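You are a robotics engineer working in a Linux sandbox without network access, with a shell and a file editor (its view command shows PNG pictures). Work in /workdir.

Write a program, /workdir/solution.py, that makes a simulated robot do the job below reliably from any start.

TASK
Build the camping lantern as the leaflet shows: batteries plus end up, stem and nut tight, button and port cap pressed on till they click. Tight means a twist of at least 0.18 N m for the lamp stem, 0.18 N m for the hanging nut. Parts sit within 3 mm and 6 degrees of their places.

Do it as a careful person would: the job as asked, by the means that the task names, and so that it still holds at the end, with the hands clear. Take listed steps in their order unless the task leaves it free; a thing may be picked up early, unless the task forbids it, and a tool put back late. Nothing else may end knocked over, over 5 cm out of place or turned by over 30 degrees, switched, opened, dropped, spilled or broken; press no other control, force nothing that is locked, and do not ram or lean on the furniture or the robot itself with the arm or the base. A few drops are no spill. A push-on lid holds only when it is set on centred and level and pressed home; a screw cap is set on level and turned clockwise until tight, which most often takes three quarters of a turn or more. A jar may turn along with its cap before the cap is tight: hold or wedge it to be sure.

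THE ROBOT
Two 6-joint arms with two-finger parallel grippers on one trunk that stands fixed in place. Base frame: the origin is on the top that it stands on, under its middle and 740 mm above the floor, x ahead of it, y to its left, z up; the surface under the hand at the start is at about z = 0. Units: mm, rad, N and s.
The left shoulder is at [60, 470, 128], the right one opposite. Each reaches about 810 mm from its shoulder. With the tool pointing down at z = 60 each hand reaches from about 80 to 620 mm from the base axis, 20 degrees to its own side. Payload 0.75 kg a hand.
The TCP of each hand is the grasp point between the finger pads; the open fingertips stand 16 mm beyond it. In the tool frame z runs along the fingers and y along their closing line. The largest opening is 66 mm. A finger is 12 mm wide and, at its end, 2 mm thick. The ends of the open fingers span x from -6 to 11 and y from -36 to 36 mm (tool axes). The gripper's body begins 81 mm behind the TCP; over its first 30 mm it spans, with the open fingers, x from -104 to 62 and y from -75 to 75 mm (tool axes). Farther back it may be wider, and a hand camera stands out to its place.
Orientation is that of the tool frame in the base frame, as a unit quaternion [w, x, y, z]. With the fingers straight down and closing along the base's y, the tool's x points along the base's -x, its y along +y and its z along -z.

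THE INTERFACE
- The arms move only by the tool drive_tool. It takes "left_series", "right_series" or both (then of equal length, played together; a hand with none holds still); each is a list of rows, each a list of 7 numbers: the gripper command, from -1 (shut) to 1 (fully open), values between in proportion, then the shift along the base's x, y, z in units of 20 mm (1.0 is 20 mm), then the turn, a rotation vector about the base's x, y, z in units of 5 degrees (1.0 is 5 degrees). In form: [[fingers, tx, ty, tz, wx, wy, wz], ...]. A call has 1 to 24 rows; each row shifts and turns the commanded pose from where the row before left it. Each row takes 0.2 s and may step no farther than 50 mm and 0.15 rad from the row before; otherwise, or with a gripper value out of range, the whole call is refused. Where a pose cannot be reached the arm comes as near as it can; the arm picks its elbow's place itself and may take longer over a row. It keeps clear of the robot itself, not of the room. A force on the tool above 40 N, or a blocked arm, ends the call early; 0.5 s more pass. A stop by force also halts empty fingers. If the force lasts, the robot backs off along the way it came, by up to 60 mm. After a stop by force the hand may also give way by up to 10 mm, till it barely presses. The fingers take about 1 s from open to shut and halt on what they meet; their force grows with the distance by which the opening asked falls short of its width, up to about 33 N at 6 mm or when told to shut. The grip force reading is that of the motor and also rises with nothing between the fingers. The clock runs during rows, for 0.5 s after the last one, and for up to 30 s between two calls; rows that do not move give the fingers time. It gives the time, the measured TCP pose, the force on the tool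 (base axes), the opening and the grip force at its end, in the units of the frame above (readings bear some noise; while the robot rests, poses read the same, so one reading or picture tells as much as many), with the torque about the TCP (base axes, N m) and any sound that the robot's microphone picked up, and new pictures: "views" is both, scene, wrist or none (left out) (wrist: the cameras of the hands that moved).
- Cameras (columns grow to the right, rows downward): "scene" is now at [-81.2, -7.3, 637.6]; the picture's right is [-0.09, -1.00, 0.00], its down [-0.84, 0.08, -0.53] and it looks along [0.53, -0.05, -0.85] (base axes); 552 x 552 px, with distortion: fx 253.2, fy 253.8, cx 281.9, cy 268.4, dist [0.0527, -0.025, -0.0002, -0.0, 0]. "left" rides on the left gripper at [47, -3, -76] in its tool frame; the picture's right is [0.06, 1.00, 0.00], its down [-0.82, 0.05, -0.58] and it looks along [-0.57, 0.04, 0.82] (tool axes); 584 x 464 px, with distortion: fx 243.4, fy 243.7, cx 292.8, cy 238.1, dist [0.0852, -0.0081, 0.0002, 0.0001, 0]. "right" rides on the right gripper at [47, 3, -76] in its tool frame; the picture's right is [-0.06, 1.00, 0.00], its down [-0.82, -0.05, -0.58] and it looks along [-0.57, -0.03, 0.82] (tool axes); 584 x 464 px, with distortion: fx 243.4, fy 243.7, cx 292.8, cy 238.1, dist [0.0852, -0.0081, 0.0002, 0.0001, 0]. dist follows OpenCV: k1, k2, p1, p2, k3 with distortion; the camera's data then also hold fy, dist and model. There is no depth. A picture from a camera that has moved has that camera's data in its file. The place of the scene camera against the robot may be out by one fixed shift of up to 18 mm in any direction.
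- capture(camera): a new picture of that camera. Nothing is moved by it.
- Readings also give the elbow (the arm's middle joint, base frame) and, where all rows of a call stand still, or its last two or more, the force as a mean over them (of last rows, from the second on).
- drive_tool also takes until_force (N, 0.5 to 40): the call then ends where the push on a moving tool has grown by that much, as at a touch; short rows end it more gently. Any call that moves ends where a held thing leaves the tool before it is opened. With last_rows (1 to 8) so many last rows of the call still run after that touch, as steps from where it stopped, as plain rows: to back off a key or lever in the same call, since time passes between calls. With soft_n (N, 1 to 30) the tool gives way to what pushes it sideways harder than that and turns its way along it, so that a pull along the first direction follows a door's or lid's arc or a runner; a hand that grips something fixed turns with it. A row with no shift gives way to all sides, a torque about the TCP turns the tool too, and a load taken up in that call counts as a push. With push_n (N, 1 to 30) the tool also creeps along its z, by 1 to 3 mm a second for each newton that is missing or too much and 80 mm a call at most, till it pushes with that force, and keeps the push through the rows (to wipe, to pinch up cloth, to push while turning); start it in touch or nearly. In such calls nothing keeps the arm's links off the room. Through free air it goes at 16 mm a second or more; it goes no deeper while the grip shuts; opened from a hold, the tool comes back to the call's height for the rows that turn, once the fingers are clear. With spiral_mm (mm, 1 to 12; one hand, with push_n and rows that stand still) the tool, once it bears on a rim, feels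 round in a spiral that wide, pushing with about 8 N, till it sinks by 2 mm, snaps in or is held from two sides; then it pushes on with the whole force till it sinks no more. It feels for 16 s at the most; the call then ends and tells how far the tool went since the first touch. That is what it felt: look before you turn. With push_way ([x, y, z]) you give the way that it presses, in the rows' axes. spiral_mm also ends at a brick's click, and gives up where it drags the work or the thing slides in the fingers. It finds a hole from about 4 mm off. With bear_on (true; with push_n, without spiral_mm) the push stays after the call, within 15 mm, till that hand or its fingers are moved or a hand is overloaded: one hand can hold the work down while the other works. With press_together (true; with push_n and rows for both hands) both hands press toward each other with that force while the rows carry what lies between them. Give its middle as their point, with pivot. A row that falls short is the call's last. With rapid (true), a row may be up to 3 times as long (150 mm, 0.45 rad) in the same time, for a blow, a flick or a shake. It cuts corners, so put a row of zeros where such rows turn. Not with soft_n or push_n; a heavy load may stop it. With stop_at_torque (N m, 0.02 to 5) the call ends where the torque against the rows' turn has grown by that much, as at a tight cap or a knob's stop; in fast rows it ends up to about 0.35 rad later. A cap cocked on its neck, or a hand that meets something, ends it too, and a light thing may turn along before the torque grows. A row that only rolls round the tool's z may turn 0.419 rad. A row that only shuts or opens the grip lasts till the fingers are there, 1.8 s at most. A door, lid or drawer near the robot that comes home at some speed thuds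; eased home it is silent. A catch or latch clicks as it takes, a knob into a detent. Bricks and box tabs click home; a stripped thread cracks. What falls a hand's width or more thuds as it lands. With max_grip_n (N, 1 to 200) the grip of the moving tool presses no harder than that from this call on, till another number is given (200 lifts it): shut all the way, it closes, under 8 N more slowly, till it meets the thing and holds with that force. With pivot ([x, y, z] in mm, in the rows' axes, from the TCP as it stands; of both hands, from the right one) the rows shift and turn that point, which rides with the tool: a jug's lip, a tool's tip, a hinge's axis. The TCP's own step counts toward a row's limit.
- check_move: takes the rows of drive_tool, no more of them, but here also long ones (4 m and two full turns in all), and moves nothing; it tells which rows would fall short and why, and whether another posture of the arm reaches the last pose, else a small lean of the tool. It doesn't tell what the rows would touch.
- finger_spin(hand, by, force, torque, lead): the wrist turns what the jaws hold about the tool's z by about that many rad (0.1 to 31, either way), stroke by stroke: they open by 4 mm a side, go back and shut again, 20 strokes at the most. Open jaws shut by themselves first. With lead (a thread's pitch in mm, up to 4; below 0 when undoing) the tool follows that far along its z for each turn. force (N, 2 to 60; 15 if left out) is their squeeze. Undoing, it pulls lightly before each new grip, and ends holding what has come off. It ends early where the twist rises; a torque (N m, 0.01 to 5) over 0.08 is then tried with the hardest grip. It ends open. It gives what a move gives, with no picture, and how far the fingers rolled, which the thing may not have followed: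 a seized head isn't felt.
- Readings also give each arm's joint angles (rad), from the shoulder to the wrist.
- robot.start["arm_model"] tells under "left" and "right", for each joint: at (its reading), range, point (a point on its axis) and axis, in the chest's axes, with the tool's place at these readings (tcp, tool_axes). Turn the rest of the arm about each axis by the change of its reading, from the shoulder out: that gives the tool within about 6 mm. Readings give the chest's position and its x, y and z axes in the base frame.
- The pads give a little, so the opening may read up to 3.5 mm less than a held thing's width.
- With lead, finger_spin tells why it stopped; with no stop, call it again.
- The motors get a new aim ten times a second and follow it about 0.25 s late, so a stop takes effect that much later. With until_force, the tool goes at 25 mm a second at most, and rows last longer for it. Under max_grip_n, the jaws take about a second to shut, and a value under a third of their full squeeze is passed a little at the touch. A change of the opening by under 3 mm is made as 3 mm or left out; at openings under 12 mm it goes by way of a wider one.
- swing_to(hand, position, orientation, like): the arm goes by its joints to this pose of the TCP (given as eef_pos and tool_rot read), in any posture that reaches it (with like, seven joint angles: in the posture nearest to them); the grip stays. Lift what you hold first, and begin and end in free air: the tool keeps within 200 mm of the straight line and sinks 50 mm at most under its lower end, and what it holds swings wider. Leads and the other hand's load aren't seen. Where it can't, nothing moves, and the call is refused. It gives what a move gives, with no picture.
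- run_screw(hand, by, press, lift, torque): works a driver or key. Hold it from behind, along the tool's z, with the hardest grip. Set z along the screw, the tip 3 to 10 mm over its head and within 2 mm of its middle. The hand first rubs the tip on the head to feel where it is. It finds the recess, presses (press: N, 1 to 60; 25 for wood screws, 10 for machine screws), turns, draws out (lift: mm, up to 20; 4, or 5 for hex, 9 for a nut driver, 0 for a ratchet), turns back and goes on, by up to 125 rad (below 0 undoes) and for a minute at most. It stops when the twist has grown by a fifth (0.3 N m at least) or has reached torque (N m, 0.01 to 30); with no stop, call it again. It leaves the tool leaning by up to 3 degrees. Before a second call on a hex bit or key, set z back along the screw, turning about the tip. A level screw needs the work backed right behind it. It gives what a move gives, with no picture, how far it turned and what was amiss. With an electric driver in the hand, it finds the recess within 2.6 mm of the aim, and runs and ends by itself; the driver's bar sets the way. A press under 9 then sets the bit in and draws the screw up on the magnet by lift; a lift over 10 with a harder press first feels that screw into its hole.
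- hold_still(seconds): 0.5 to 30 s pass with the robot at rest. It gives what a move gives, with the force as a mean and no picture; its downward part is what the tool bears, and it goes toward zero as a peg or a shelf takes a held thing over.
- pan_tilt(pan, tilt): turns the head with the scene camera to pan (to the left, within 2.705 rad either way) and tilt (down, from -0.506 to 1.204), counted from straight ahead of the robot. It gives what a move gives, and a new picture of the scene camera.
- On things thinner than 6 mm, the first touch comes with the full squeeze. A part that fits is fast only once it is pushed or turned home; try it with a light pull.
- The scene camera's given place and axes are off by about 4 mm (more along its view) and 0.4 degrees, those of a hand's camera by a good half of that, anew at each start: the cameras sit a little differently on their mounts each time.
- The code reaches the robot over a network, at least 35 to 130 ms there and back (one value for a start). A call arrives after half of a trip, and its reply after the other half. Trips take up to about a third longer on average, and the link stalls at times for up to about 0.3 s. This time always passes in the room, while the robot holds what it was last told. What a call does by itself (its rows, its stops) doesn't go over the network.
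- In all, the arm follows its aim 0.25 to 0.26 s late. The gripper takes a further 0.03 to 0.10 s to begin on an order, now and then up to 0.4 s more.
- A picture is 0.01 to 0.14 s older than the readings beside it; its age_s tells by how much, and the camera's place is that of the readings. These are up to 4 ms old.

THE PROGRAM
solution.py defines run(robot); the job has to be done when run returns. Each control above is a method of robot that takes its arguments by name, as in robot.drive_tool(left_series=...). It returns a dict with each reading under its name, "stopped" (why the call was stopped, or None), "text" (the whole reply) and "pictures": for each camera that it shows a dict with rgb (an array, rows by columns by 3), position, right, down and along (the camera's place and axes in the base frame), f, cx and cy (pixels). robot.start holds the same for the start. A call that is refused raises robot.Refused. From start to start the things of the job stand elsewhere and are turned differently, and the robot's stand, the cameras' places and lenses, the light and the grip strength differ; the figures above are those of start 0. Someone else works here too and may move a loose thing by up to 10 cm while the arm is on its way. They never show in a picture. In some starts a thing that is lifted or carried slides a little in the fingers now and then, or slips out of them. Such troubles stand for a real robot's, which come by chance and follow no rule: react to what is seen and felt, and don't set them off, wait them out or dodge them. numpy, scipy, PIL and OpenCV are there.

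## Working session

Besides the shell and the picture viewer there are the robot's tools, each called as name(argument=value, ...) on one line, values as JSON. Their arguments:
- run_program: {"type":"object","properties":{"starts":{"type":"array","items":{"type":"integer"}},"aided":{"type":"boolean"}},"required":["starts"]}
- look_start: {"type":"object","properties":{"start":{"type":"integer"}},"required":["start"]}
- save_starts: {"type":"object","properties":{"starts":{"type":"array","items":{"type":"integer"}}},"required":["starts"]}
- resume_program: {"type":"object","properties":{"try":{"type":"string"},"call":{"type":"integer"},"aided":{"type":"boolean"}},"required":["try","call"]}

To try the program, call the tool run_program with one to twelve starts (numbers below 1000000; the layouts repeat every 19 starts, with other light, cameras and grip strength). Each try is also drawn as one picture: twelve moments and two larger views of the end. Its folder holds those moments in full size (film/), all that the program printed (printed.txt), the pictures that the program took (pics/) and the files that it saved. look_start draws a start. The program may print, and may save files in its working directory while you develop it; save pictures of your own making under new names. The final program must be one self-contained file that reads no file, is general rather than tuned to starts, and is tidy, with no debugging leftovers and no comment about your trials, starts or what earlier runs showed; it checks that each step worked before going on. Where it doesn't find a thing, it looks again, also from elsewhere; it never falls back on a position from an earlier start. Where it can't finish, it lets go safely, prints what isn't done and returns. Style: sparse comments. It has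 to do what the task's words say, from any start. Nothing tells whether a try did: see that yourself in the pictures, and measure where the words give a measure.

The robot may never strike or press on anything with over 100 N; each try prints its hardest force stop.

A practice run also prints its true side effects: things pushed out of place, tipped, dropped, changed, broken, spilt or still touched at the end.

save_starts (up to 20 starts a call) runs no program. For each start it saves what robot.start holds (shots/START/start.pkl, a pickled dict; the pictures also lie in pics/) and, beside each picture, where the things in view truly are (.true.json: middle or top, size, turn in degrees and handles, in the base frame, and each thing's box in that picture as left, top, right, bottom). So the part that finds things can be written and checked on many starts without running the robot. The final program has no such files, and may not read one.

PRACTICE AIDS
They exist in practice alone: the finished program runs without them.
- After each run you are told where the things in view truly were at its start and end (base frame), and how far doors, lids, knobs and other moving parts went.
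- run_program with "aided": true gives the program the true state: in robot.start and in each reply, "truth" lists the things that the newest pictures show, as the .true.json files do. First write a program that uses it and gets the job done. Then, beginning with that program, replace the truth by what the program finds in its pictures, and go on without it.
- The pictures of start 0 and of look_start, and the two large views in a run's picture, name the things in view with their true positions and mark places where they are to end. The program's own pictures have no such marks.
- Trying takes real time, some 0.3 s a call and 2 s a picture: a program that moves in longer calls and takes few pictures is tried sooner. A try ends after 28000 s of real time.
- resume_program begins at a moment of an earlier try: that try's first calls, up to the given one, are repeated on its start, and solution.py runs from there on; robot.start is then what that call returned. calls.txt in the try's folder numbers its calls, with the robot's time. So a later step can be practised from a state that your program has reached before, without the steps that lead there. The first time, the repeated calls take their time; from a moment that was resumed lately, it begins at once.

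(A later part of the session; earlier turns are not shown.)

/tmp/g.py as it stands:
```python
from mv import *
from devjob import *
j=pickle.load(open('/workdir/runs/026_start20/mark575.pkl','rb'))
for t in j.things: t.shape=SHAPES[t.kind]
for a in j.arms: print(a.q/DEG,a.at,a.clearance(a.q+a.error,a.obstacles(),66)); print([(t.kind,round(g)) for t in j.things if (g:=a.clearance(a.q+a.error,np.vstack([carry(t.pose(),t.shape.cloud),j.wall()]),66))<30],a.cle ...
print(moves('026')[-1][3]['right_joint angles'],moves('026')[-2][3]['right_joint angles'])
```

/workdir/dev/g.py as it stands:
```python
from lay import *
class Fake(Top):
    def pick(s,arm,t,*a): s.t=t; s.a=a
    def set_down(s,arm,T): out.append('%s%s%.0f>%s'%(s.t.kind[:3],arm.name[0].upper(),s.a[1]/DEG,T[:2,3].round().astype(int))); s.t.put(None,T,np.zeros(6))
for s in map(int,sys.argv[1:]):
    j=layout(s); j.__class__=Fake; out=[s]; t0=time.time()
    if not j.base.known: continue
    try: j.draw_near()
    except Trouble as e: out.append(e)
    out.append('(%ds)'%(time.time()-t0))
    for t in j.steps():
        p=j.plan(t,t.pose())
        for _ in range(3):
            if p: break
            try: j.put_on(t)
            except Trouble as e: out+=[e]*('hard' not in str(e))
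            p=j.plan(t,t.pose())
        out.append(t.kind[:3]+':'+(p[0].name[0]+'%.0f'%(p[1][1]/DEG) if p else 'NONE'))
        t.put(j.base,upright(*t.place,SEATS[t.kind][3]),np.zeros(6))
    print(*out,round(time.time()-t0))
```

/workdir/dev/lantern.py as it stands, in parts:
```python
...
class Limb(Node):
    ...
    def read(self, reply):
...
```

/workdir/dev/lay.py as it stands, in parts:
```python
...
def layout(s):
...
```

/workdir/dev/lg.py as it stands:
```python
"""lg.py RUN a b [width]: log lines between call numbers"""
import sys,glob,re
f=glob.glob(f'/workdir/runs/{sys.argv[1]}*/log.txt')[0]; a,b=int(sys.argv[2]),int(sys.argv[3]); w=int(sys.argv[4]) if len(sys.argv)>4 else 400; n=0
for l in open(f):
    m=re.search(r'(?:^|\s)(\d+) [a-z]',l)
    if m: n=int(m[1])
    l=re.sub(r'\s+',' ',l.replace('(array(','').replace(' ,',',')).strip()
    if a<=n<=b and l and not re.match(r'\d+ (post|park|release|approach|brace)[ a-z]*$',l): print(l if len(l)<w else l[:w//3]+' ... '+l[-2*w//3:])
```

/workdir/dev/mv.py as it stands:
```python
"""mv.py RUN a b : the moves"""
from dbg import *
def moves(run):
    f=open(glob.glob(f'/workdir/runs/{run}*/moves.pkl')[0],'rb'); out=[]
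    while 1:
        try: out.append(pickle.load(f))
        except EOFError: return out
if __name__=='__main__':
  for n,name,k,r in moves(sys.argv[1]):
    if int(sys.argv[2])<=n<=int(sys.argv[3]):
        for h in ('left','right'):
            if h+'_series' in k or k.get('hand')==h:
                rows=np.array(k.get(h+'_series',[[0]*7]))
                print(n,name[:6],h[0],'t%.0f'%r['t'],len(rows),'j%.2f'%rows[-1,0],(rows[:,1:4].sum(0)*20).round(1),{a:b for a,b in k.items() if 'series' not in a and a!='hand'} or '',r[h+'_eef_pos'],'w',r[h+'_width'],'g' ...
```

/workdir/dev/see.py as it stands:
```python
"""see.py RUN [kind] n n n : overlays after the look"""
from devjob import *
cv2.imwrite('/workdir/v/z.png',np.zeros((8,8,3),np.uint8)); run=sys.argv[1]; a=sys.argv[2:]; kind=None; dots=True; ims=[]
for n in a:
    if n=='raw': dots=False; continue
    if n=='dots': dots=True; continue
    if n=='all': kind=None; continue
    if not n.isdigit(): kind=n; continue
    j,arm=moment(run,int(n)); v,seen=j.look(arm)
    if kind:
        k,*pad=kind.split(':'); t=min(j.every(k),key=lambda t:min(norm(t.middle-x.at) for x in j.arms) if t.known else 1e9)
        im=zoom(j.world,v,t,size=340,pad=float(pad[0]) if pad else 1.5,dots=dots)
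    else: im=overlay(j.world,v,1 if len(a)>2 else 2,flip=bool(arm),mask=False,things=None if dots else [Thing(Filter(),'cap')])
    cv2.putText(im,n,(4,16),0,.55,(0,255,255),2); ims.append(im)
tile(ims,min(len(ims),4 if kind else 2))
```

run_program(starts=[0,2,4,7,8,12,13,18])

```text
start 0: the program ran to its end; ended at 96 s after 44 calls; force stops 0; side effects: none; picture: runs/036_start0/film.png
truly, at the start (base frame, mm): lantern base middle [345.0, -82.0, 50.0], turned -79.0 degrees; large battery middle [230.0, 55.0, 25.0], turned -58.0 degrees; guard rod middle [188.0, 276.0, 88.0], turned -85.0 degrees; large battery middle [482.0, -76.0, 25.0], turned 81.0 degrees; guard rod middle [230.0, 280.0, 88.0], turned -85.0 degrees; large battery middle [442.0, 200.0, 25.0], turned 167.0 degrees; guard rod middle [273.0, 283.0, 88.0], turned -85.0 degrees; large battery middle [331.0, 96.0, 25.0], turned -145.0 degrees; guard rod middle [316.0, 287.0, 88.0], turned -85.0 degrees; battery cover middle [446.0, 74.0, 23.0], turned -88.0 degrees; diffuser tube middle [142.0, 130.0, 37.0], turned -80.0 degrees; globe seal middle [345.0, -464.0, 4.0], turned 83.0 degrees; lantern globe middle [455.0, -290.0, 50.0], turned -91.0 degrees; reflector disc middle [309.0, -289.0, 12.0], turned -91.0 degrees; lantern hood middle [575.0, -440.0, 20.0], turned 113.0 degrees; lamp stem middle [372.0, 292.0, 76.0], turned -85.0 degrees
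truly, at the end (base frame, mm): lantern base middle [508.0, -580.0, 35.0], turned -114.0 degrees; large battery middle [230.0, 55.0, 25.0], turned -58.0 degrees; guard rod middle [188.0, 276.0, 88.0], turned -85.0 degrees; large battery middle [482.0, -76.0, 25.0], turned 81.0 degrees; guard rod middle [230.0, 280.0, 88.0], turned -85.0 degrees; large battery middle [442.0, 200.0, 25.0], turned 167.0 degrees; guard rod middle [273.0, 283.0, 88.0], turned -85.0 degrees; large battery middle [331.0, 96.0, 25.0], turned -145.0 degrees; guard rod middle [316.0, 287.0, 88.0], turned -85.0 degrees; battery cover middle [446.0, 74.0, 23.0], turned -88.0 degrees; diffuser tube middle [142.0, 130.0, 37.0], turned -80.0 degrees; globe seal middle [347.0, -464.0, 4.0], turned 78.0 degrees; lantern globe middle [455.0, -290.0, 50.0], turned -91.0 degrees; reflector disc middle [309.0, -289.0, 12.0], turned -91.0 degrees; lantern hood middle [575.0, -440.0, 20.0], turned 113.0 degrees; lamp stem middle [372.0, 292.0, 76.0], turned -85.0 degrees
40 move base  TROUBLE no free way for the right arm
  44 drive_tool heard: thud
FAILED 44 AttributeError("'Arm' object has no attribute 'index'") [('draw_near', 1370), ('move', 1276), ('pick', 1212), ('follow', 1118)]
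MARK 44

start 2: the program ran to its end; ended at 124 s after 55 calls; force stops 0; side effects: lamp base is still touched; picture: runs/036_start2/film.png
truly, at the start (base frame, mm): lantern base middle [276.0, -69.0, 50.0], turned -94.0 degrees; large battery middle [162.0, 103.0, 25.0], turned 166.0 degrees; guard rod middle [298.0, 291.0, 88.0], turned -94.0 degrees; large battery middle [349.0, 379.0, 25.0], turned -118.0 degrees; guard rod middle [340.0, 288.0, 88.0], turned -94.0 degrees; large battery middle [58.0, 258.0, 25.0], turned 100.0 degrees; guard rod middle [383.0, 285.0, 88.0], turned -94.0 degrees; large battery middle [160.0, 36.0, 25.0], turned -27.0 degrees; guard rod middle [426.0, 283.0, 88.0], turned -94.0 degrees; battery cover middle [360.0, 136.0, 23.0], turned -94.0 degrees; diffuser tube middle [181.0, 322.0, 37.0], turned -18.0 degrees; globe seal middle [109.0, -204.0, 4.0], turned 130.0 degrees; lantern globe middle [380.0, -292.0, 50.0], turned -81.0 degrees; reflector disc middle [223.0, -376.0, 12.0], turned -85.0 degrees; lantern hood middle [379.0, -485.0, 20.0], turned 121.0 degrees; lamp stem middle [482.0, 279.0, 76.0], turned -94.0 degrees
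truly, at the end (base frame, mm): lantern base middle [306.0, -484.0, 276.0], turned -141.0 degrees; large battery middle [162.0, 103.0, 25.0], turned 166.0 degrees; guard rod middle [298.0, 291.0, 88.0], turned -94.0 degrees; large battery middle [349.0, 379.0, 25.0], turned -118.0 degrees; guard rod middle [340.0, 288.0, 88.0], turned -94.0 degrees; large battery middle [58.0, 258.0, 25.0], turned 100.0 degrees; guard rod middle [383.0, 285.0, 88.0], turned -94.0 degrees; large battery middle [136.0, -22.0, 25.0], turned -26.0 degrees; guard rod middle [426.0, 283.0, 88.0], turned -94.0 degrees; battery cover middle [360.0, 136.0, 23.0], turned -94.0 degrees; diffuser tube middle [181.0, 322.0, 37.0], turned -18.0 degrees; globe seal middle [109.0, -204.0, 4.0], turned 130.0 degrees; lantern globe middle [380.0, -292.0, 50.0], turned -81.0 degrees; reflector disc middle [223.0, -376.0, 12.0], turned -85.0 degrees; lantern hood middle [379.0, -485.0, 20.0], turned 121.0 degrees; lamp stem middle [482.0, 279.0, 76.0], turned -94.0 degrees
42 move base  TROUBLE no free way for the right arm
50 pick l battery -82 0 TROUBLE the battery is not where it was
53 pick r battery 83 0 TROUBLE no free way for the right arm
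54 pick r battery 83 0 TROUBLE no free way for the right arm
55 pick r battery 83 0 TROUBLE no free way for the right arm
FAILED 55 Trouble('no free way for the right arm') [('draw_near', 1372), ('move', 1276), ('pick', 1211), ('travel', 1014)]
MARK 55

start 4: the program ran to its end; ended at 2445 s after 1256 calls; force stops 0; side effects: none; picture: runs/036_start4/film.png
truly, at the start (base frame, mm): lantern base middle [232.0, -30.0, 50.0], turned -94.0 degrees; large battery middle [345.0, -108.0, 25.0], turned 90.0 degrees; guard rod middle [228.0, 303.0, 88.0], turned -92.0 degrees; large battery middle [366.0, 413.0, 25.0], turned -43.0 degrees; guard rod middle [271.0, 301.0, 88.0], turned -92.0 degrees; large battery middle [417.0, 225.0, 25.0], turned -116.0 degrees; guard rod middle [314.0, 300.0, 88.0], turned -92.0 degrees; large battery middle [185.0, 169.0, 25.0], turned -29.0 degrees; guard rod middle [357.0, 298.0, 88.0], turned -92.0 degrees; battery cover middle [286.0, 120.0, 23.0], turned 13.0 degrees; diffuser tube middle [441.0, 410.0, 37.0], turned 179.0 degrees; globe seal middle [-25.0, -219.0, 4.0], turned -15.0 degrees; lantern globe middle [461.0, -298.0, 50.0], turned -24.0 degrees; reflector disc middle [227.0, -300.0, 12.0], turned -115.0 degrees; lantern hood middle [429.0, -449.0, 20.0], turned -83.0 degrees; lamp stem middle [413.0, 296.0, 76.0], turned -92.0 degrees
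truly, at the end (base frame, mm): lantern base middle [233.0, -31.0, 50.0], turned -95.0 degrees; guard rod middle [211.0, -63.0, 100.0], turned -57.0 degrees; guard rod middle [221.0, 13.0, 100.0], turned -132.0 degrees; guard rod middle [295.0, 2.0, 100.0], turned 136.0 degrees; guard rod middle [288.0, -74.0, 100.0], turned -148.0 degrees; battery cover middle [253.0, -32.0, 65.0], turned 8.0 degrees; diffuser tube middle [253.0, -33.0, 125.0], turned 124.0 degrees; globe seal middle [253.0, -32.0, 74.0], turned -13.0 degrees; lantern globe middle [252.0, -32.0, 128.0], turned 12.0 degrees; lantern hood middle [253.0, -33.0, 192.0], turned 1.0 degrees; hanging nut middle [253.0, -33.0, 234.0], turned 150.0 degrees; dimmer button middle [170.0, -8.0, 51.0], turned -78.0 degrees; port cap middle [167.0, -45.0, 50.0], turned -34.0 degrees; rod holder middle [323.0, 300.0, 18.0], turned -92.0 degrees; leaflet middle [551.0, 75.0, 133.0], turned -98.0 degrees
845 install rod TROUBLE a pose is out of reach
1022 install hood TROUBLE the hood does not go on
MARK 1256

start 7: the program ran to its end; ended at 151 s after 80 calls; force stops 9, the hardest at 40 N; side effects: none; picture: runs/036_start7/film.png
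truly, at the start (base frame, mm): lantern base middle [341.0, -94.0, 50.0], turned 79.0 degrees; large battery middle [382.0, 63.0, 25.0], turned -63.0 degrees; guard rod middle [287.0, 349.0, 88.0], turned -102.0 degrees; large battery middle [244.0, 242.0, 25.0], turned 97.0 degrees; guard rod middle [329.0, 341.0, 88.0], turned -102.0 degrees; large battery middle [230.0, 35.0, 25.0], turned -9.0 degrees; guard rod middle [371.0, 332.0, 88.0], turned -102.0 degrees; large battery middle [425.0, 231.0, 25.0], turned -60.0 degrees; guard rod middle [413.0, 323.0, 88.0], turned -102.0 degrees; battery cover middle [91.0, 148.0, 23.0], turned 70.0 degrees; diffuser tube middle [331.0, 442.0, 37.0], turned -175.0 degrees; globe seal middle [188.0, -94.0, 4.0], turned 137.0 degrees; lantern globe middle [537.0, -239.0, 50.0], turned 172.0 degrees; reflector disc middle [227.0, -499.0, 12.0], turned -155.0 degrees; lantern hood middle [566.0, -395.0, 20.0], turned 108.0 degrees; lamp stem middle [468.0, 312.0, 76.0], turned -102.0 degrees
truly, at the end (base frame, mm): lantern base middle [321.0, -96.0, 50.0], turned 81.0 degrees; large battery middle [382.0, 63.0, 25.0], turned -63.0 degrees; guard rod middle [287.0, 349.0, 88.0], turned -102.0 degrees; large battery middle [244.0, 242.0, 25.0], turned 97.0 degrees; guard rod middle [329.0, 341.0, 88.0], turned -102.0 degrees; large battery middle [168.0, 203.0, 25.0], turned -10.0 degrees; guard rod middle [371.0, 332.0, 88.0], turned -102.0 degrees; large battery middle [425.0, 231.0, 25.0], turned -60.0 degrees; guard rod middle [413.0, 323.0, 88.0], turned -102.0 degrees; battery cover middle [91.0, 148.0, 23.0], turned 70.0 degrees; diffuser tube middle [331.0, 442.0, 37.0], turned -175.0 degrees; globe seal middle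 [188.0, -94.0, 4.0], turned 137.0 degrees; lantern globe middle [537.0, -239.0, 50.0], turned 172.0 degrees; reflector disc middle [227.0, -499.0, 12.0], turned -155.0 degrees; lantern hood middle [566.0, -395.0, 20.0], turned 108.0 degrees; lamp stem middle [468.0, 312.0, 76.0], turned -102.0 degrees
49 move battery [171. 199.   0.]
68 move base  TROUBLE the right arm stopped in row 4 (right hand): the force on the tool passed its limit at 40 N (the readings are from after the stop); the commanded pose is now the measured one
69 park r TROUBLE the right arm stopped in row 4 (right hand): the force on the tool passed its limit at 40 N (the readings are from after the stop); the commanded pose is now the measured one
70 park r TROUBLE the right arm stopped in row 5 (right hand): the force on the tool passed its limit at 40 N (the readings are from after the stop); the commanded pose is now the measured one
72 park r TROUBLE the right arm stopped in row 4 (right hand): the force on the tool passed its limit at 40 N (the readings are from after the stop); the commanded pose is now the measured one
73 park r TROUBLE the right arm stopped in row 4 (right hand): the force on the tool passed its limit at 40 N (the readings are from after the stop); the commanded pose is now the measured one
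74 park r TROUBLE the right arm stopped in row 4 (right hand): the force on the tool passed its limit at 40 N (the readings are from after the stop); the commanded pose is now the measured one
76 park r TROUBLE the right arm stopped in row 4 (right hand): the force on the tool passed its limit at 40 N (the readings are from after the stop); the commanded pose is now the measured one
77 park r TROUBLE the right arm stopped in row 5 (right hand): the force on the tool passed its limit at 40 N (the readings are from after the stop); the commanded pose is now the measured one
78 park r TROUBLE the right arm stopped in row 4 (right hand): the force on the tool passed its limit at 40 N (the readings are from after the stop); the commanded pose is now the measured one
FAILED 80 AttributeError("'Arm' object has no attribute 'index'") [('draw_near', 1370), ('move', 1276), ('pick', 1212), ('follow', 1118)]
MARK 80

start 8: the program ran to its end; ended at 779 s after 410 calls; force stops 0; side effects: lamp stem is still touched; picture: runs/036_start8/film.png
truly, at the start (base frame, mm): lantern base middle [218.0, -64.0, 50.0], turned 30.0 degrees; large battery middle [335.0, 142.0, 25.0], turned 40.0 degrees; guard rod middle [215.0, 266.0, 88.0], turned -89.0 degrees; large battery middle [421.0, -12.0, 25.0], turned 60.0 degrees; guard rod middle [258.0, 267.0, 88.0], turned -89.0 degrees; large battery middle [171.0, 132.0, 25.0], turned -79.0 degrees; guard rod middle [301.0, 268.0, 88.0], turned -89.0 degrees; large battery middle [494.0, 284.0, 25.0], turned 106.0 degrees; guard rod middle [344.0, 268.0, 88.0], turned -89.0 degrees; battery cover middle [274.0, 403.0, 23.0], turned 42.0 degrees; diffuser tube middle [397.0, 94.0, 37.0], turned -145.0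 degrees; globe seal middle [195.0, -286.0, 4.0], turned -55.0 degrees; lantern globe middle [538.0, -253.0, 50.0], turned -83.0 degrees; reflector disc middle [321.0, -296.0, 12.0], turned 87.0 degrees; lantern hood middle [473.0, -426.0, 20.0], turned 5.0 degrees; lamp stem middle [400.0, 269.0, 76.0], turned -89.0 degrees
truly, at the end (base frame, mm): lantern base middle [218.0, -63.0, 50.0], turned 30.0 degrees; guard rod middle [214.0, 267.0, 88.0], turned -89.0 degrees; guard rod middle [257.0, 267.0, 88.0], turned -89.0 degrees; guard rod middle [300.0, 268.0, 88.0], turned -89.0 degrees; guard rod middle [343.0, 269.0, 88.0], turned -89.0 degrees; battery cover middle [208.0, -47.0, 65.0], turned -18.0 degrees; diffuser tube middle [397.0, 94.0, 37.0], turned -145.0 degrees; globe seal middle [195.0, -286.0, 4.0], turned -55.0 degrees; lantern globe middle [538.0, -253.0, 50.0], turned -83.0 degrees; reflector disc middle [321.0, -296.0, 12.0], turned 87.0 degrees; lantern hood middle [473.0, -426.0, 20.0], turned 5.0 degrees; lamp stem middle [310.0, 500.0, 302.0], turned -52.0 degrees; hanging nut middle [54.0, -244.0, 17.0], turned -70.0 degrees; dimmer button middle [234.0, -129.0, 51.0], turned 92.0 degrees; port cap middle [267.0, -110.0, 50.0], turned 144.0 degrees; rod holder middle [309.0, 268.0, 18.0], turned -89.0 degrees
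86 pick r cap 74 -20 TROUBLE the right arm fell short
91 pick r cap 74 -20 TROUBLE the right arm fell short
389 install stem TROUBLE a pose is out of reach
395 install stem TROUBLE a pose is out of reach
400 install stem TROUBLE a pose is out of reach
405 install stem TROUBLE a pose is out of reach
410 install stem TROUBLE a pose is out of reach
FAILED 410 Trouble('a pose is out of reach') [('install', 1529), ('put_on', 1425), ('insert', 1396), ('travel', 989)]
MARK 410

start 12: the program ran to its end; ended at 1989 s after 1113 calls; force stops 0; side effects: lamp hood is still touched; picture: runs/036_start12/film.png
truly, at the start (base frame, mm): lantern base middle [304.0, 72.0, 50.0], turned -94.0 degrees; large battery middle [300.0, 296.0, 25.0], turned 168.0 degrees; guard rod middle [262.0, 421.0, 88.0], turned -94.0 degrees; large battery middle [362.0, 504.0, 25.0], turned 140.0 degrees; guard rod middle [305.0, 418.0, 88.0], turned -94.0 degrees; large battery middle [213.0, 551.0, 25.0], turned 15.0 degrees; guard rod middle [348.0, 415.0, 88.0], turned -94.0 degrees; large battery middle [142.0, 216.0, 25.0], turned -42.0 degrees; guard rod middle [391.0, 412.0, 88.0], turned -94.0 degrees; battery cover middle [417.0, 246.0, 23.0], turned -95.0 degrees; diffuser tube middle [425.0, 339.0, 37.0], turned 37.0 degrees; globe seal middle [104.0, -50.0, 4.0], turned 115.0 degrees; lantern globe middle [435.0, -148.0, 50.0], turned -84.0 degrees; reflector disc middle [300.0, -85.0, 12.0], turned -177.0 degrees; lantern hood middle [360.0, -291.0, 20.0], turned 105.0 degrees; lamp stem middle [447.0, 409.0, 76.0], turned -94.0 degrees
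truly, at the end (base frame, mm): lantern base middle [235.0, 28.0, 50.0], turned -83.0 degrees; guard rod middle [219.0, -16.0, 100.0], turned 148.0 degrees; guard rod middle [212.0, 65.0, 100.0], turned -121.0 degrees; guard rod middle [290.0, 77.0, 100.0], turned -19.0 degrees; battery cover middle [254.0, 31.0, 65.0], turned -112.0 degrees; diffuser tube middle [254.0, 30.0, 125.0], turned 11.0 degrees; globe seal middle [254.0, 31.0, 74.0], turned -11.0 degrees; lantern globe middle [253.0, 31.0, 128.0], turned -58.0 degrees; reflector disc middle [254.0, 31.0, 183.0], turned 166.0 degrees; lantern hood middle [270.0, -490.0, 276.0], turned 64.0 degrees; lamp stem middle [255.0, 31.0, 156.0], turned 152.0 degrees; hanging nut middle [107.0, -265.0, 17.0], turned -53.0 degrees; dimmer button middle [168.0, 39.0, 51.0], turned 38.0 degrees; port cap middle [173.0, 1.0, 50.0], turned 137.0 degrees; rod holder middle [355.0, 415.0, 18.0], turned -94.0 degrees; leaflet middle [590.0, 122.0, 133.0], turned -94.0 degrees
56 move base  TROUBLE the base is not where it was
310 pick l battery -67 -20 TROUBLE the battery slipped in the fingers
958 pick r hood 38 20 TROUBLE the hood is not where it was
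1033 install hood TROUBLE the hood does not go on
1101 install hood TROUBLE the hood does not go on
1108 install hood TROUBLE a pose is out of reach
1113 install hood TROUBLE a pose is out of reach
FAILED 1113 Trouble('a pose is out of reach') [('install', 1529), ('put_on', 1425), ('insert', 1396), ('travel', 989)]
MARK 1113

start 13: the program ran to its end; ended at 144 s after 78 calls; force stops 3, the hardest at 40 N; side effects: none; picture: runs/036_start13/film.png
truly, at the start (base frame, mm): lantern base middle [411.0, 9.0, 50.0], turned -175.0 degrees; large battery middle [199.0, 99.0, 25.0], turned 117.0 degrees; guard rod middle [275.0, 296.0, 88.0], turned -86.0 degrees; large battery middle [291.0, 440.0, 25.0], turned 150.0 degrees; guard rod middle [318.0, 299.0, 88.0], turned -86.0 degrees; large battery middle [240.0, 230.0, 25.0], turned 170.0 degrees; guard rod middle [361.0, 302.0, 88.0], turned -86.0 degrees; large battery middle [294.0, 205.0, 25.0], turned -165.0 degrees; guard rod middle [404.0, 305.0, 88.0], turned -86.0 degrees; battery cover middle [432.0, 189.0, 23.0], turned 150.0 degrees; diffuser tube middle [121.0, 299.0, 37.0], turned -3.0 degrees; globe seal middle [288.0, -82.0, 4.0], turned -26.0 degrees; lantern globe middle [496.0, -427.0, 50.0], turned 178.0 degrees; reflector disc middle [400.0, -212.0, 12.0], turned -97.0 degrees; lantern hood middle [277.0, -385.0, 20.0], turned 100.0 degrees; lamp stem middle [460.0, 309.0, 76.0], turned -86.0 degrees
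truly, at the end (base frame, mm): lantern base middle [409.0, -53.0, 50.0], turned -165.0 degrees; large battery middle [199.0, 99.0, 25.0], turned 117.0 degrees; guard rod middle [275.0, 296.0, 88.0], turned -86.0 degrees; large battery middle [291.0, 440.0, 25.0], turned 150.0 degrees; guard rod middle [318.0, 299.0, 88.0], turned -86.0 degrees; large battery middle [240.0, 230.0, 25.0], turned 170.0 degrees; guard rod middle [361.0, 302.0, 88.0], turned -86.0 degrees; large battery middle [294.0, 205.0, 25.0], turned -165.0 degrees; guard rod middle [404.0, 305.0, 88.0], turned -86.0 degrees; battery cover middle [432.0, 189.0, 23.0], turned 150.0 degrees; diffuser tube middle [121.0, 299.0, 37.0], turned -3.0 degrees; globe seal middle [272.0, -199.0, 4.0], turned -31.0 degrees; lantern globe middle [496.0, -427.0, 50.0], turned 178.0 degrees; reflector disc middle [400.0, -212.0, 12.0], turned -97.0 degrees; lantern hood middle [277.0, -385.0, 20.0], turned 100.0 degrees; lamp stem middle [460.0, 309.0, 76.0], turned -86.0 degrees
56 move seal [ 269. -199.   -0.]
74 move base  TROUBLE the right arm stopped in row 4 (right hand): the force on the tool passed its limit at 40 N (the readings are from after the stop); the commanded pose is now the measured one
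75 park r TROUBLE the right arm stopped in row 4 (right hand): the force on the tool passed its limit at 40 N (the readings are from after the stop); the commanded pose is now the measured one
76 park r TROUBLE the right arm stopped in row 4 (right hand): the force on the tool passed its limit at 40 N (the readings are from after the stop); the commanded pose is now the measured one
FAILED 78 AttributeError("'Arm' object has no attribute 'index'") [('draw_near', 1370), ('move', 1276), ('pick', 1212), ('follow', 1118)]
MARK 78

start 18: the program ran to its end; ended at 101 s after 46 calls; force stops 3, the hardest at 40 N; side effects: none; picture: runs/036_start18/film.png
truly, at the start (base frame, mm): lantern base middle [327.0, -6.0, 50.0], turned -80.0 degrees; large battery middle [325.0, -144.0, 25.0], turned -106.0 degrees; guard rod middle [281.0, 393.0, 88.0], turned -86.0 degrees; large battery middle [587.0, 415.0, 25.0], turned -174.0 degrees; guard rod middle [324.0, 396.0, 88.0], turned -86.0 degrees; large battery middle [453.0, 304.0, 25.0], turned 148.0 degrees; guard rod middle [367.0, 399.0, 88.0], turned -86.0 degrees; large battery middle [340.0, 272.0, 25.0], turned -71.0 degrees; guard rod middle [410.0, 402.0, 88.0], turned -86.0 degrees; battery cover middle [356.0, 164.0, 23.0], turned -137.0 degrees; diffuser tube middle [152.0, 294.0, 37.0], turned 82.0 degrees; globe seal middle [139.0, -194.0, 4.0], turned 108.0 degrees; lantern globe middle [244.0, -397.0, 50.0], turned -149.0 degrees; reflector disc middle [351.0, -228.0, 12.0], turned -99.0 degrees; lantern hood middle [521.0, -370.0, 20.0], turned -69.0 degrees; lamp stem middle [466.0, 406.0, 76.0], turned -86.0 degrees
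truly, at the end (base frame, mm): lantern base middle [316.0, -27.0, 50.0], turned -83.0 degrees; large battery middle [325.0, -144.0, 25.0], turned -106.0 degrees; guard rod middle [281.0, 393.0, 88.0], turned -86.0 degrees; large battery middle [587.0, 415.0, 25.0], turned -174.0 degrees; guard rod middle [324.0, 396.0, 88.0], turned -86.0 degrees; large battery middle [453.0, 304.0, 25.0], turned 148.0 degrees; guard rod middle [367.0, 399.0, 88.0], turned -86.0 degrees; large battery middle [340.0, 272.0, 25.0], turned -71.0 degrees; guard rod middle [410.0, 402.0, 88.0], turned -86.0 degrees; battery cover middle [356.0, 164.0, 23.0], turned -137.0 degrees; diffuser tube middle [152.0, 294.0, 37.0], turned 82.0 degrees; globe seal middle [139.0, -194.0, 4.0], turned 108.0 degrees; lantern globe middle [244.0, -397.0, 50.0], turned -149.0 degrees; reflector disc middle [351.0, -228.0, 12.0], turned -99.0 degrees; lantern hood middle [521.0, -370.0, 20.0], turned -69.0 degrees; lamp stem middle [466.0, 406.0, 76.0], turned -86.0 degrees
42 move base  TROUBLE the right arm stopped in row 4 (right hand): the force on the tool passed its limit at 40 N (the readings are from after the stop); the commanded pose is now the measured one
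43 park r TROUBLE the right arm stopped in row 3 (right hand): the force on the tool passed its limit at 40 N (the readings are from after the stop); the commanded pose is now the measured one
44 park r TROUBLE the right arm stopped in row 3 (right hand): the force on the tool passed its limit at 40 N (the readings are from after the stop); the commanded pose is now the measured one
FAILED 46 AttributeError("'Arm' object has no attribute 'index'") [('draw_near', 1370), ('move', 1276), ('pick', 1212), ('follow', 1118)]
MARK 46
```

```bash
cd /workdir
for d in runs/036_start*; do echo $d $(ls -l --time-style=+%T $d/st | awk 'NR==2{a=$6} END{print a,$6,NR}') $(stat -c %y $d/film.png | cut -c12-19); done; ls -l --time-style=+%T runs/036_start4/st | awk 'NR%12==2{printf "%s %s; ",$7,$6}'; nproc; ps aux --sort=-%cpu | head -5; du -sh runs; df -h /workdir | tail -1
```

```text
runs/036_start0 03:07:51 03:08:55 13 00:00:00
runs/036_start12 03:07:52 03:54:56 246 00:00:00
runs/036_start13 03:08:04 03:09:44 21 00:00:00
runs/036_start18 03:07:52 03:08:58 15 00:00:00
runs/036_start2 03:08:04 03:09:47 20 00:00:00
runs/036_start4 03:07:53 04:24:05 250 00:00:00
runs/036_start7 03:08:04 03:10:01 22 00:00:00
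runs/036_start8 03:08:05 03:18:38 102 00:00:00
0007.pkl 03:07:53; 0042.pkl 03:08:53; 0088.pkl 03:09:59; 0131.pkl 03:11:01; 0181.pkl 03:12:21; 0231.pkl 03:13:25; 0283.pkl 03:14:38; 0333.pkl 03:15:47; 0390.pkl 03:18:10; 0498.pkl 03:30:17; 0558.pkl 03:31:44; 0641.pkl 03:33:29; 0707.pkl 03:37:00; 0749.pkl 03:38:52; 0799.pkl 03:40:02; 0849.pkl 03:41:21; 0905.pkl 03:42:50; 0959.pkl 03:44:33; 1014.pkl 03:50:10; 1075.pkl 03:55:59; 1134.pkl 04:00:22; 2
USER       PID %CPU %MEM    VSZ   RSS TTY      STAT START   TIME COMMAND
root         1  0.2  0.3  65304 13584 ?        S<Ll Jan03   1:03 /process_api --firecracker-init --addr 0.0.0.0:2024 --max-ws-buffer-size 32768 --block-local-connections --log-vsock-port 5002 --control-vsock-port 5001 --listen-vsock-port 2024 --tcp-readiness-only --auth-required
root      4917  0.2  0.0      0     0 ?        I    02:48   0:13 [kdamond.0]
root      5639  0.0  0.0      0     0 ?        I    03:01   0:00 [kworker/1:0-events]
2.5G	runs
/dev/vda        252G  4.0G   78G   5% /
```

```bash
cd /workdir/dev; python - <<'E'
from mv import *
import os
for run in ('036_start4','036_start12'):
    st=sorted(glob.glob(f'/workdir/runs/{run}/st/*.pkl')); n=[int(f[-8:-4]) for f in st]; t=[os.path.getmtime(f) for f in st]
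    m=moves(run); T=np.interp(n,[x[0] for x in m],[x[3]['t'] for x in m])
    import re
    marks=[(int(a),b) for a,b in re.findall(r'(\d+) install (\w+) \[',open(f'/workdir/runs/{run}/log.txt').read())]
    p=0
    for k,name in marks:
        print(name,k-p,'sim %.0f real %.0f;'%(np.interp(k,n,T)-np.interp(p,n,T),np.interp(k,n,t)-np.interp(p,n,t)),end=' '); p=k
    print()
E
```

```text
button 75 sim 127 real 107; cap 47 sim 78 real 69; battery 46 sim 77 real 72; battery 45 sim 76 real 62; battery 48 sim 79 real 62; battery 48 sim 83 real 65; cover 53 sim 104 real 141; stem 136 sim 311 real 766; seal 56 sim 90 real 81; diffuser 80 sim 121 real 101; globe 64 sim 120 real 208; rod 39 sim 85 real 110; rod 46 sim 76 real 67; rod 43 sim 72 real 62; rod 58 sim 109 real 90; reflector 58 sim 94 real 118; hood 124 sim 270 real 690; nut 190 sim 453 real 1701; 
button 103 sim 166 real 144; cap 51 sim 84 real 74; battery 50 sim 81 real 73; battery 43 sim 72 real 54; battery 47 sim 73 real 55; battery 63 sim 103 real 80; cover 53 sim 80 real 80; stem 132 sim 276 real 607; seal 56 sim 88 real 93; diffuser 65 sim 99 real 86; globe 63 sim 98 real 139; rod 46 sim 72 real 64; rod 40 sim 62 real 52; rod 45 sim 70 real 61; rod 43 sim 72 real 61; reflector 49 sim 85 real 133; 
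```

```bash
cd /workdir/dev; python mv.py 036_start0 37 44 | cut -c1-200;  python mv.py 036_start18 41 42| cut -c1-200; python mv.py 036_start7 67 68| cut -c1-200; python mv.py 036_start2 39 42 T| cut -c1-200; python mv.py 036_start12 38 56 | cut -c1-140; python lg.py 036_start0 36 44;  python lg.py 036_start12 40 58; python see.py 036_start12 dots 40 43 56
```

```text
37 drive_ r t81 4 j-0.27 [-1.7  1.3  1.4]  [363.3, -72.4, 86.9] w 23.8 g 0.1 F [9.5, 12.5, -1.9]  
38 drive_ r t82 4 j-1.00 [0. 0. 0.] {'max_grip_n': 200} [363.4, -72.3, 87.0] w 7.4 g 32.7 F [9.9, 12.7, 0.6]  
39 drive_ r t84 7 j-1.00 [ 0.1 -0.  63.1]  [363.4, -73.9, 129.2] w 7.4 g 33.3 F [3.7, 4.6, -17.0]  
41 drive_ r t91 24 j-1.00 [ -36.9 -418.4  159. ]  [333.4, -489.0, 315.9] w 7.4 g 32.7 F [13.2, -0.3, -1.1]  
42 drive_ r t92 3 j-1.00 [-10.6  -9.4   0.9]  [321.6, -499.0, 317.6] w 7.4 g 32.7 F [13.5, -1.8, -0.5]  
44 drive_ r t96 12 j1.00 [-3.1 -0.3 82.2]  [316.7, -499.7, 403.1] w 66.1 g 0.1 F [2.8, -0.2, -3.2]  thud
42 drive_ r t95 14 j-1.00 [-90.5 -33.7  -7. ]  [336.0, 1.8, 116.4] w 7.4 g 26.1 F [-12.4, -22.5, -13.4] stopped in row 4 (right hand): the force on the tool passed  
67 drive_ r t130 4 j-1.00 [  0.3  -3.5 -10.4]  [252.8, 35.9, 109.3] w 7.3 g 33.1 F [7.6, 22.7, -7.7]  
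68 drive_ r t132 4 j-1.00 [  0.3  -0.3 -10.7]  [254.1, 35.0, 93.6] w 7.3 g 33.2 F [-1.3, -3.6, -5.4] stopped in row 4 (right hand): the force on the tool passed  
39 drive_ r t89 4 j-0.27 [-0.3  0.8 -1.2]  [297.5, -70.8, 89.1] w 24.6 g 0.0 F [-0.7, -1.0, 3.1] T [-0.25, 0.3, -0.06]  
40 drive_ r t90 4 j-1.00 [0. 0. 0.] {'max_grip_n': 200} [297.1, -70.5, 88.4] w 7.3 g 30.3 F [-2.7, -5.0, 2.1] T [-0.15, 0.3, -0.05]  
41 drive_ r t92 7 j-1.00 [ 0.3  0.6 72. ]  [296.4, -70.8, 131.9] w 7.3 g 30.2 F [4.1, 5.3, -16.4] T [0.33, -0.22, 0.02]  
38 drive_ l t85 4 j-0.27 [ 0.1  0.1 -3.4]  [323.7, 70.0, 88.4] w 23.8 g 0.2 F [-0.3, -1.2, 4.0]  
39 drive_ l t87 4 j-1.00 [0. 0. 0.] {'max_grip_n': 200} [324.3, 70.4, 87.4] w 7.3 g 32.8 F [4.4, -5.8, 5.7]  
40 drive_ l t89 7 j-1.00 [ 0.5 -0.6 72.6]  [323.2, 71.7, 129.7] w 7.3 g 32.9 F [3.2, -5.1, -16.7]  
42 drive_ l t91 7 j-1.00 [-72.6 -32.7  -0.8]  [250.3, 34.6, 135.5] w 7.3 g 32.7 F [10.2, -22.8, -7.6]  
44 drive_ l t93 4 j-1.00 [  2.1   3.1 -29.1]  [252.1, 39.3, 121.7] w 7.3 g 33.5 F [2.6, -4.7, -4.1]  
45 drive_ l t94 4 j-1.00 [ -0.4  -0.4 -19.9]  [251.6, 40.6, 106.1] w 7.3 g 33.5 F [0.7, -1.0, -3.6]  
46 drive_ l t95 4 j-1.00 [ -0.   -1.5 -11.2]  [253.4, 38.5, 97.5] w 7.3 g 33.2 F [0.1, -1.6, -0.8]  
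47 drive_ l t97 4 j-1.00 [-2.5 -0.9 -2.6]  [255.0, 39.6, 93.7] w 7.3 g 33.0 F [-1.1, 5.7, -4.1]  
48 drive_ l t98 4 j-1.00 [-2.2 -1.  -3. ]  [254.0, 39.0, 91.2] w 7.3 g 32.5 F [3.0, -1.9, -1.7]  
49 drive_ l t100 4 j-1.00 [-1.5 -0.6 -3. ]  [254.5, 38.6, 89.2] w 7.3 g 32.9 F [4.2, -2.6, 0.2]  
50 drive_ l t101 4 j-1.00 [-1.8 -0.4 -3. ]  [255.3, 38.8, 88.6] w 7.3 g 33.5 F [4.4, -2.1, 2.2]  
51 drive_ l t102 4 j-1.00 [-2.4 -0.5 -2.5]  [255.8, 39.0, 87.6] w 7.3 g 32.9 F [5.0, -1.7, 4.7]  
52 drive_ l t104 4 j-1.00 [-2.7 -0.6 -2.5]  [255.8, 39.0, 87.5] w 7.3 g 33.4 F [4.8, 1.8, 8.6]  
53 drive_ l t104 1 j-1.00 [0.  0.  6.3]  [255.0, 40.0, 87.7] w 7.3 g 33.3 F [1.3, 7.6, -0.4]  
54 drive_ l t106 4 j-0.42 [0. 0. 0.] {'max_grip_n': 200} [249.3, 38.2, 87.6] w 19.9 g 2.0 F [-0.4, 9.2, -1.3]  
55 drive_ l t108 7 j-0.42 [ 0.5 -0.9 72.3]  [241.3, 32.5, 145.9] w 19.3 g 0.0 F [0.3, -1.4, -7.6]  
40 look r !base:0.33,36 leaf:0.92,0 cove:0.76,0 [0., 0., 0.]), 2.3, False, 7.4)
40 pick r base 71 0 w7.4
40 move base TROUBLE no free way for the right arm
40 install button TROUBLE no free way for the right arm
40 install button
40 survey
43 look s leaf:0.92,0 !base:0.34,4 hood:0.74,0 [-0., -0., 0.]), 1.9, False, 7.4)
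43 survey
43 move base
43 pick r base 38 20
44 drive_tool heard: thud
41 look l !base:0.39,32 leaf:0.92,0 cove:0.79,0 [-0., 0., 0.]), 2.8, False, 7.3)
41 pick l base -64 0 w7.3
43 look l !base:0.39,18 leaf:0.74,0 !refl !nut !cap [0., 0., 0.]), 0.9, False, 7.3)
56 look l !base:0.36,1
56 move base TROUBLE the base is not where it was
56 install button TROUBLE the base is not where it was
56 install button
56 survey
```

View /workdir/runs/036_start2/film.png

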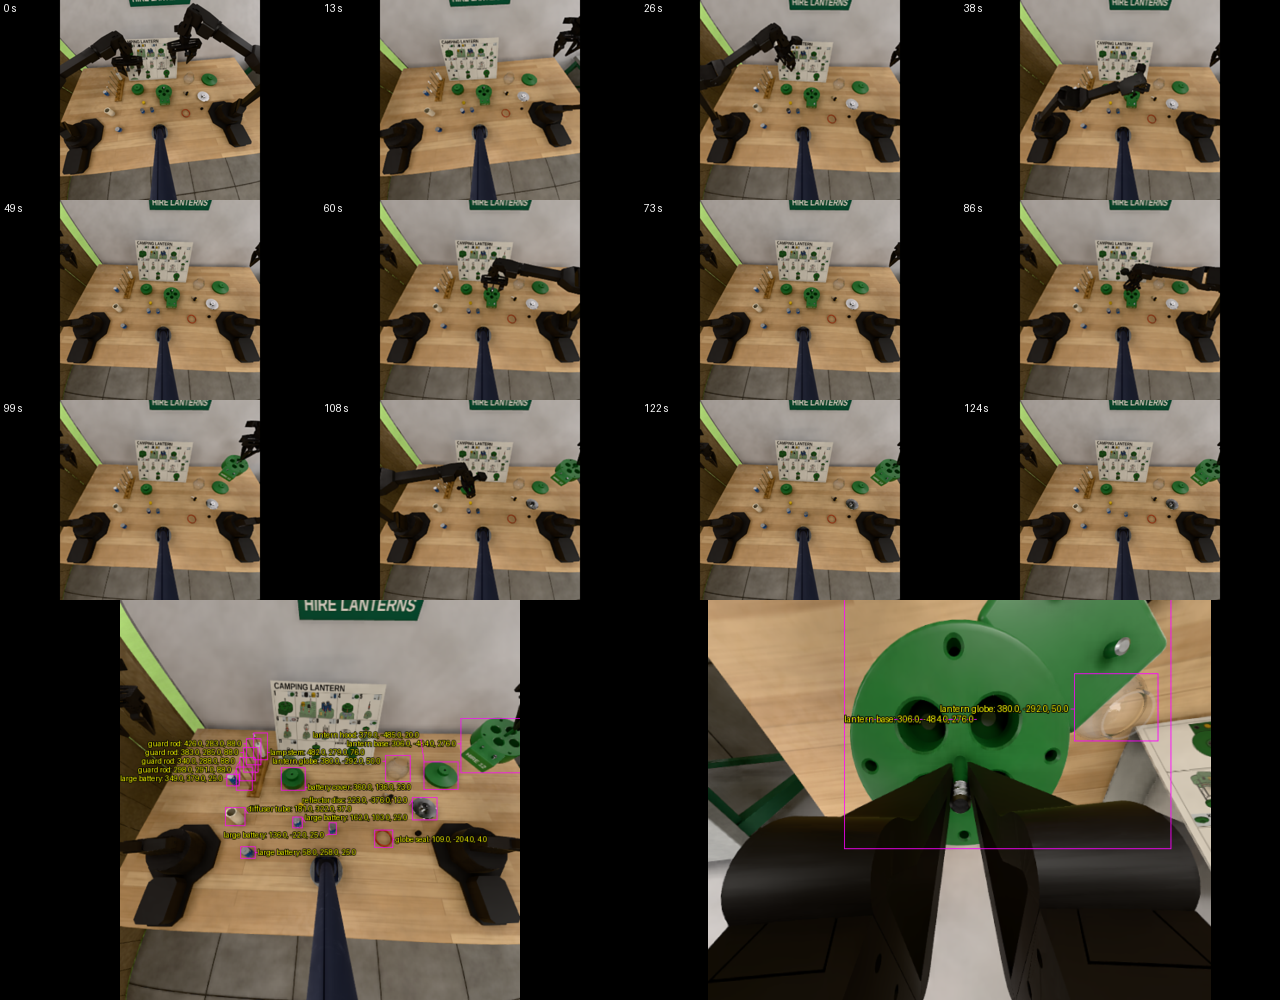

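```bash
cd /workdir/dev; python lg.py 036_start8 375 389 200 | tail -8;  python lg.py 036_start4 830 852 200| tail -14; python lg.py 036_start12 965 1033 520; python - <<'E'
from mv import *
for n,name,k,r in moves('036_start8'):
    for a,b in r.items():
        if 'out of reach' in a: print(n,b,r['right_joint angles'])
E
```

```text
375 look l stem:0.84,0 leaf:0.86,1 rack:0.57,1
377 look l stem:0.80,0 leaf:0.82,0
380 look l stem:0.68,3 leaf:0.61,1
387 look l stem:0.66,5 [323.3, 178.3, 66.6]), 0.5, True, 24.7)
387 pick l stem -30 0 w24.7
389 install stem TROUBLE a pose is out of reach
389 install stem
389 survey
831 look s leaf:0.84,0 base:0.82,0 hood:0.81,0 !cove !seal !cap
831 survey
831 pick l rod -48 20
833 look l rod:0.80,0 rack:0.66,3
835 look l rod:0.83,0 rack:0.67,0
838 look l rod:0.88,0 base:0.80,2
843 look l rod:0.80,1 rack:0.66,1 [-328.8, -43.4, 66.4]), 0.2, True, 4.6)
843 pick l rod -48 20 w4.6
845 install rod TROUBLE a pose is out of reach
845 install rod
845 survey
849 look s leaf:0.84,0 base:0.81,0 hood:0.81,0 !seal !cap [-516.5, -10.3, 154.1]), 19.2, True, 4.6)
849 survey
968 look r hood:0.74,0
972 look r hood:0.80,1 [339.2, -22.1, 56.7]), 0.1, True, 40.0)
972 pick r hood 38 20 w40.0
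977 look r hood:0.78,0 [ -3., 4.7, 242.7]), 0.5, True, 40.0)
978 look l hood:0.89,1 cove:0.91,0 [ -1.9, 6.9, 242.5]), 0.3, True, 40.0)
(-2.2 4.0 223.5 F12) 980 look r hood:0.76,0 [ -2.3, 4., 223.5]), 2.3, True, 40.0)
981 look l hood:0.94,1 cove:0.96,0 [ -2.3, 3.8, 223.2]), 2.2, True, 40.0)
(-0.6 0.1 221.4 F10)(-0.8 0.3 220.0 F10)(0.1 -0.5 217.8 F9)(0.0 -1.2 216.8 F9)(-0.3 -0.4 216.9 F7)(-0.2 -0.4 214.1 F9)(0.9 0.8 212.1 F8)(0.5 0.8 209.5 F8)(0.2 0.5 199.4 F7)(1.6 1.3 195.4 F7)(1.8 1.3 188.7 F6) 993 look r hood:0.76,0 [ 1.8, 1.3, 188.7]), 0.7, True, 40.0)
994 look l hood:0.89,0 cove:0.91,0 !refl [ 1.9, 1.5, 188.5]), 0.6, True, 40.0)
(1.5 1.5 188.3 F6)(1.0 1.8 182.9 F7)(0.9 1.9 183.0 F7)(0.8 1.8 183.0 F7)(0.7 1.9 183.0 F8) 1001 drive_tool the right tool went since the first touch: [0.0, 0.1, -3.7]
1004 look r hood:0.77,0 [ 1.3, 0.1, 179.1]), 1.5, True, 39.8)
1005 look l hood:0.88,1 cove:0.90,0 [ 1.3, 0.2, 179.1]), 1.4, True, 39.8)
(1.5 0.1 179.1 F8)(0.8 0.3 179.0 F5)(0.7 0.3 179.0 F6)(-0.4 0.7 179.2 F8) 1011 drive_tool the right tool went since the first touch: [1.1, -0.8, -0.6]
1014 look r hood:0.81,0 !stem [ 0.7, 0.6, 179.7]), 1.0, True, 39.8)
1015 look l hood:0.89,2 cove:0.95,3 !seal [ 0.4, -0.1, 179.7]), 0.8, True, 39.8)
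(0.4 0.7 179.4 F7)(0.3 0.7 179.4 F6)(0.3 0.7 179.4 F9)(0.2 0.7 179.4 F11) 1021 drive_tool the right tool went since the first touch: [-0.2, 0.4, -0.6]
1024 look r hood:0.76,2 [ -0.2, -0.9, 178.4]), 2.0, True, 39.8)
1025 look l hood:0.86,2 cove:0.45,0 !seal [ 0.1, -1.2, 179. ]), 1.8, True, 39.8)
(-0.1 -1.0 178.9 F10)(-0.3 -0.7 178.7 F14)(-0.4 -0.5 178.7 F14)(-0.4 -0.5 178.7 F16) 1031 drive_tool the right tool went since the first touch: [-0.2, -0.3, 0.0]
1033 install hood TROUBLE the hood does not go on
1033 install hood
1033 survey
86 row 1 (row 1: the arm would meet the robot's body; short by 4.0 mm and 0.0 rad) [1.368, -0.401, 0.0, 2.519, 0.035, 1.398, 0.051]
91 row 5 (row 5: the arm would meet the robot's body; short by 3.0 mm and 0.017 rad) [1.342, -0.407, 0.0, 2.513, 0.028, 1.405, 0.042]
```

```bash
cd /workdir/dev; python lg.py 036_start4 985 1070 330 | grep -v 'look r' | cut -c1-330; grep -h '^rod\|^refl\|^hood' ../runs/036_start{4,12}/log.txt; python see.py 036_start12 hood:1.0 raw 981 994 1015 dots 1015; cp ../v/z.png /tmp/a.png; python see.py 036_start4 hood:1.0 raw 975 1005 1047 1066;  python -c "
import cv2,numpy as np
cv2.imwrite('/workdir/v/z.png',np.vstack([cv2.imread('/tmp/a.png'),cv2.imread('/workdir/v/z.png')]))"
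```

```text
(0.5 1.0 187.5 F6)(0.4 1.0 185.2 F2)(0.0 0.6 184.2 F6)(0.3 0.8 182.5 F7)(0.4 1.2 182.5 F4)(0.7 1.1 179.4 F7)(0.4 1.0 179.1 F6)(0.1 1.0 178.9 F9)(0.0 1.0 179.0 F10)(-0.1 1.1 179.0 F10) 991 drive_tool the right tool went since the first touch: [-0.3, -0.1, -1.2]
995 look l hood:0.85,4 cove:0.85,0 !rod !rod [ -0.3, 0.6, 179.4]), 0.3, True, 40.8)
(-0.4 0.7 179.4 F-2)(-0.6 0.5 179.6 F4)(-0.7 0.6 179.6 F12) 1000 drive_tool the right tool went since the first touch: [-0.1, -0.2, -0.2]
1004 look l hood:0.86,0 cove:0.75,1 !rod !rod !seal [ -1., 0.3, 179.5]), 0.9, True, 40.2)
(-0.8 0.2 179.4 F-5)(-0.6 -0.0 179.4 F3)(-0.7 0.0 179.4 F3)(-0.4 -0.1 179.3 F3) 1010 drive_tool the right tool went since the first touch: [-0.2, -0.3, -0.2]
1014 look l hood:0.86,1 cove:0.68,1 !seal [ -1.1, 0.1, 179.1]), 0.5, True, 40.0)
(-0.7 0.0 179.0 F-2)(-0.6 0.1 179.0 F1)(-0.4 0.1 179.0 F2)(-0.4 0.1 178.9 F19) 1020 drive_tool the right tool went since the first touch: [0.0, -0.5, -0.2]
1022 install hood TROUBLE the hood does not go on
1022 install hood
1022 survey
1027 look s leaf:0.83,0 base:0.64,1 hood:0.71,4 !cove !rod !rod !seal !cap [475.9, 50.2, 253.2]), 5.7, True, 39.8)
1027 survey
1033 look l hood:0.90,1 cove:0.89,1 !rod !rod !rod [ -3.7, -1., 244.8]), 1.8, True, 39.8)
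1037 look l hood:0.94,0 cove:0.83,0 !rod !rod !rod [ -0.1, 1.6, 224.4]), 0.8, True, 39.8)
1047 look l hood:0.89,1 cove:0.83,0 !rod !rod !refl [ -0.7, 0.4, 190.4]), 0.8, True, 39.8)
(-0.5 -0.1 189.5 F7)(0.0 0.2 188.0 F7)(0.2 0.2 185.7 F9)(0.2 0.1 183.9 F7)(-0.1 0.3 183.1 F4)(0.0 0.4 183.1 F8)(0.1 0.4 179.6 F6)(-0.0 0.6 179.4 F8)(-0.4 0.7 178.9 F4)(-0.4 0.8 178.7 F10)(-0.5 0.6 178.3 F12) 1060 drive_tool the right tool went since the first touch: [0.0, -0.3, -0.9]
1065 look l hood:0.88,1 cove:0.89,0 !rod !rod
hood 171.0 True [ -1.4 0.4 171.3] 0.3
1066 install hood [ -1.4 0.4 171.3] tilt 0.3
1066 install nut
1066 survey
rod 17.2 True [ 0.1  0.8 17.1] 0.9
rod 20.0 True [-0.2  0.1 19.5] 3.0
rod 19.6 True [-0.   0.  19.5] 3.1
rod 22.4 True [ 0.4  0.7 19.7] 2.8
reflector 171.4 True [  0.1   0.  170.7] 0.4
hood 171.0 True [ -1.4   0.4 171.3] 0.3
rod 20.6 True [ 0.1 -0.  19.1] 2.1
rod 22.4 True [-0.5  0.7 18.6] 3.2
rod 22.4 True [-0.  -0.  20.1] 2.8
rod 21.5 True [-0.2 -0.1 19.2] 0.3
reflector 170.2 True [ -0.3   0.7 170.4] 0.1
```

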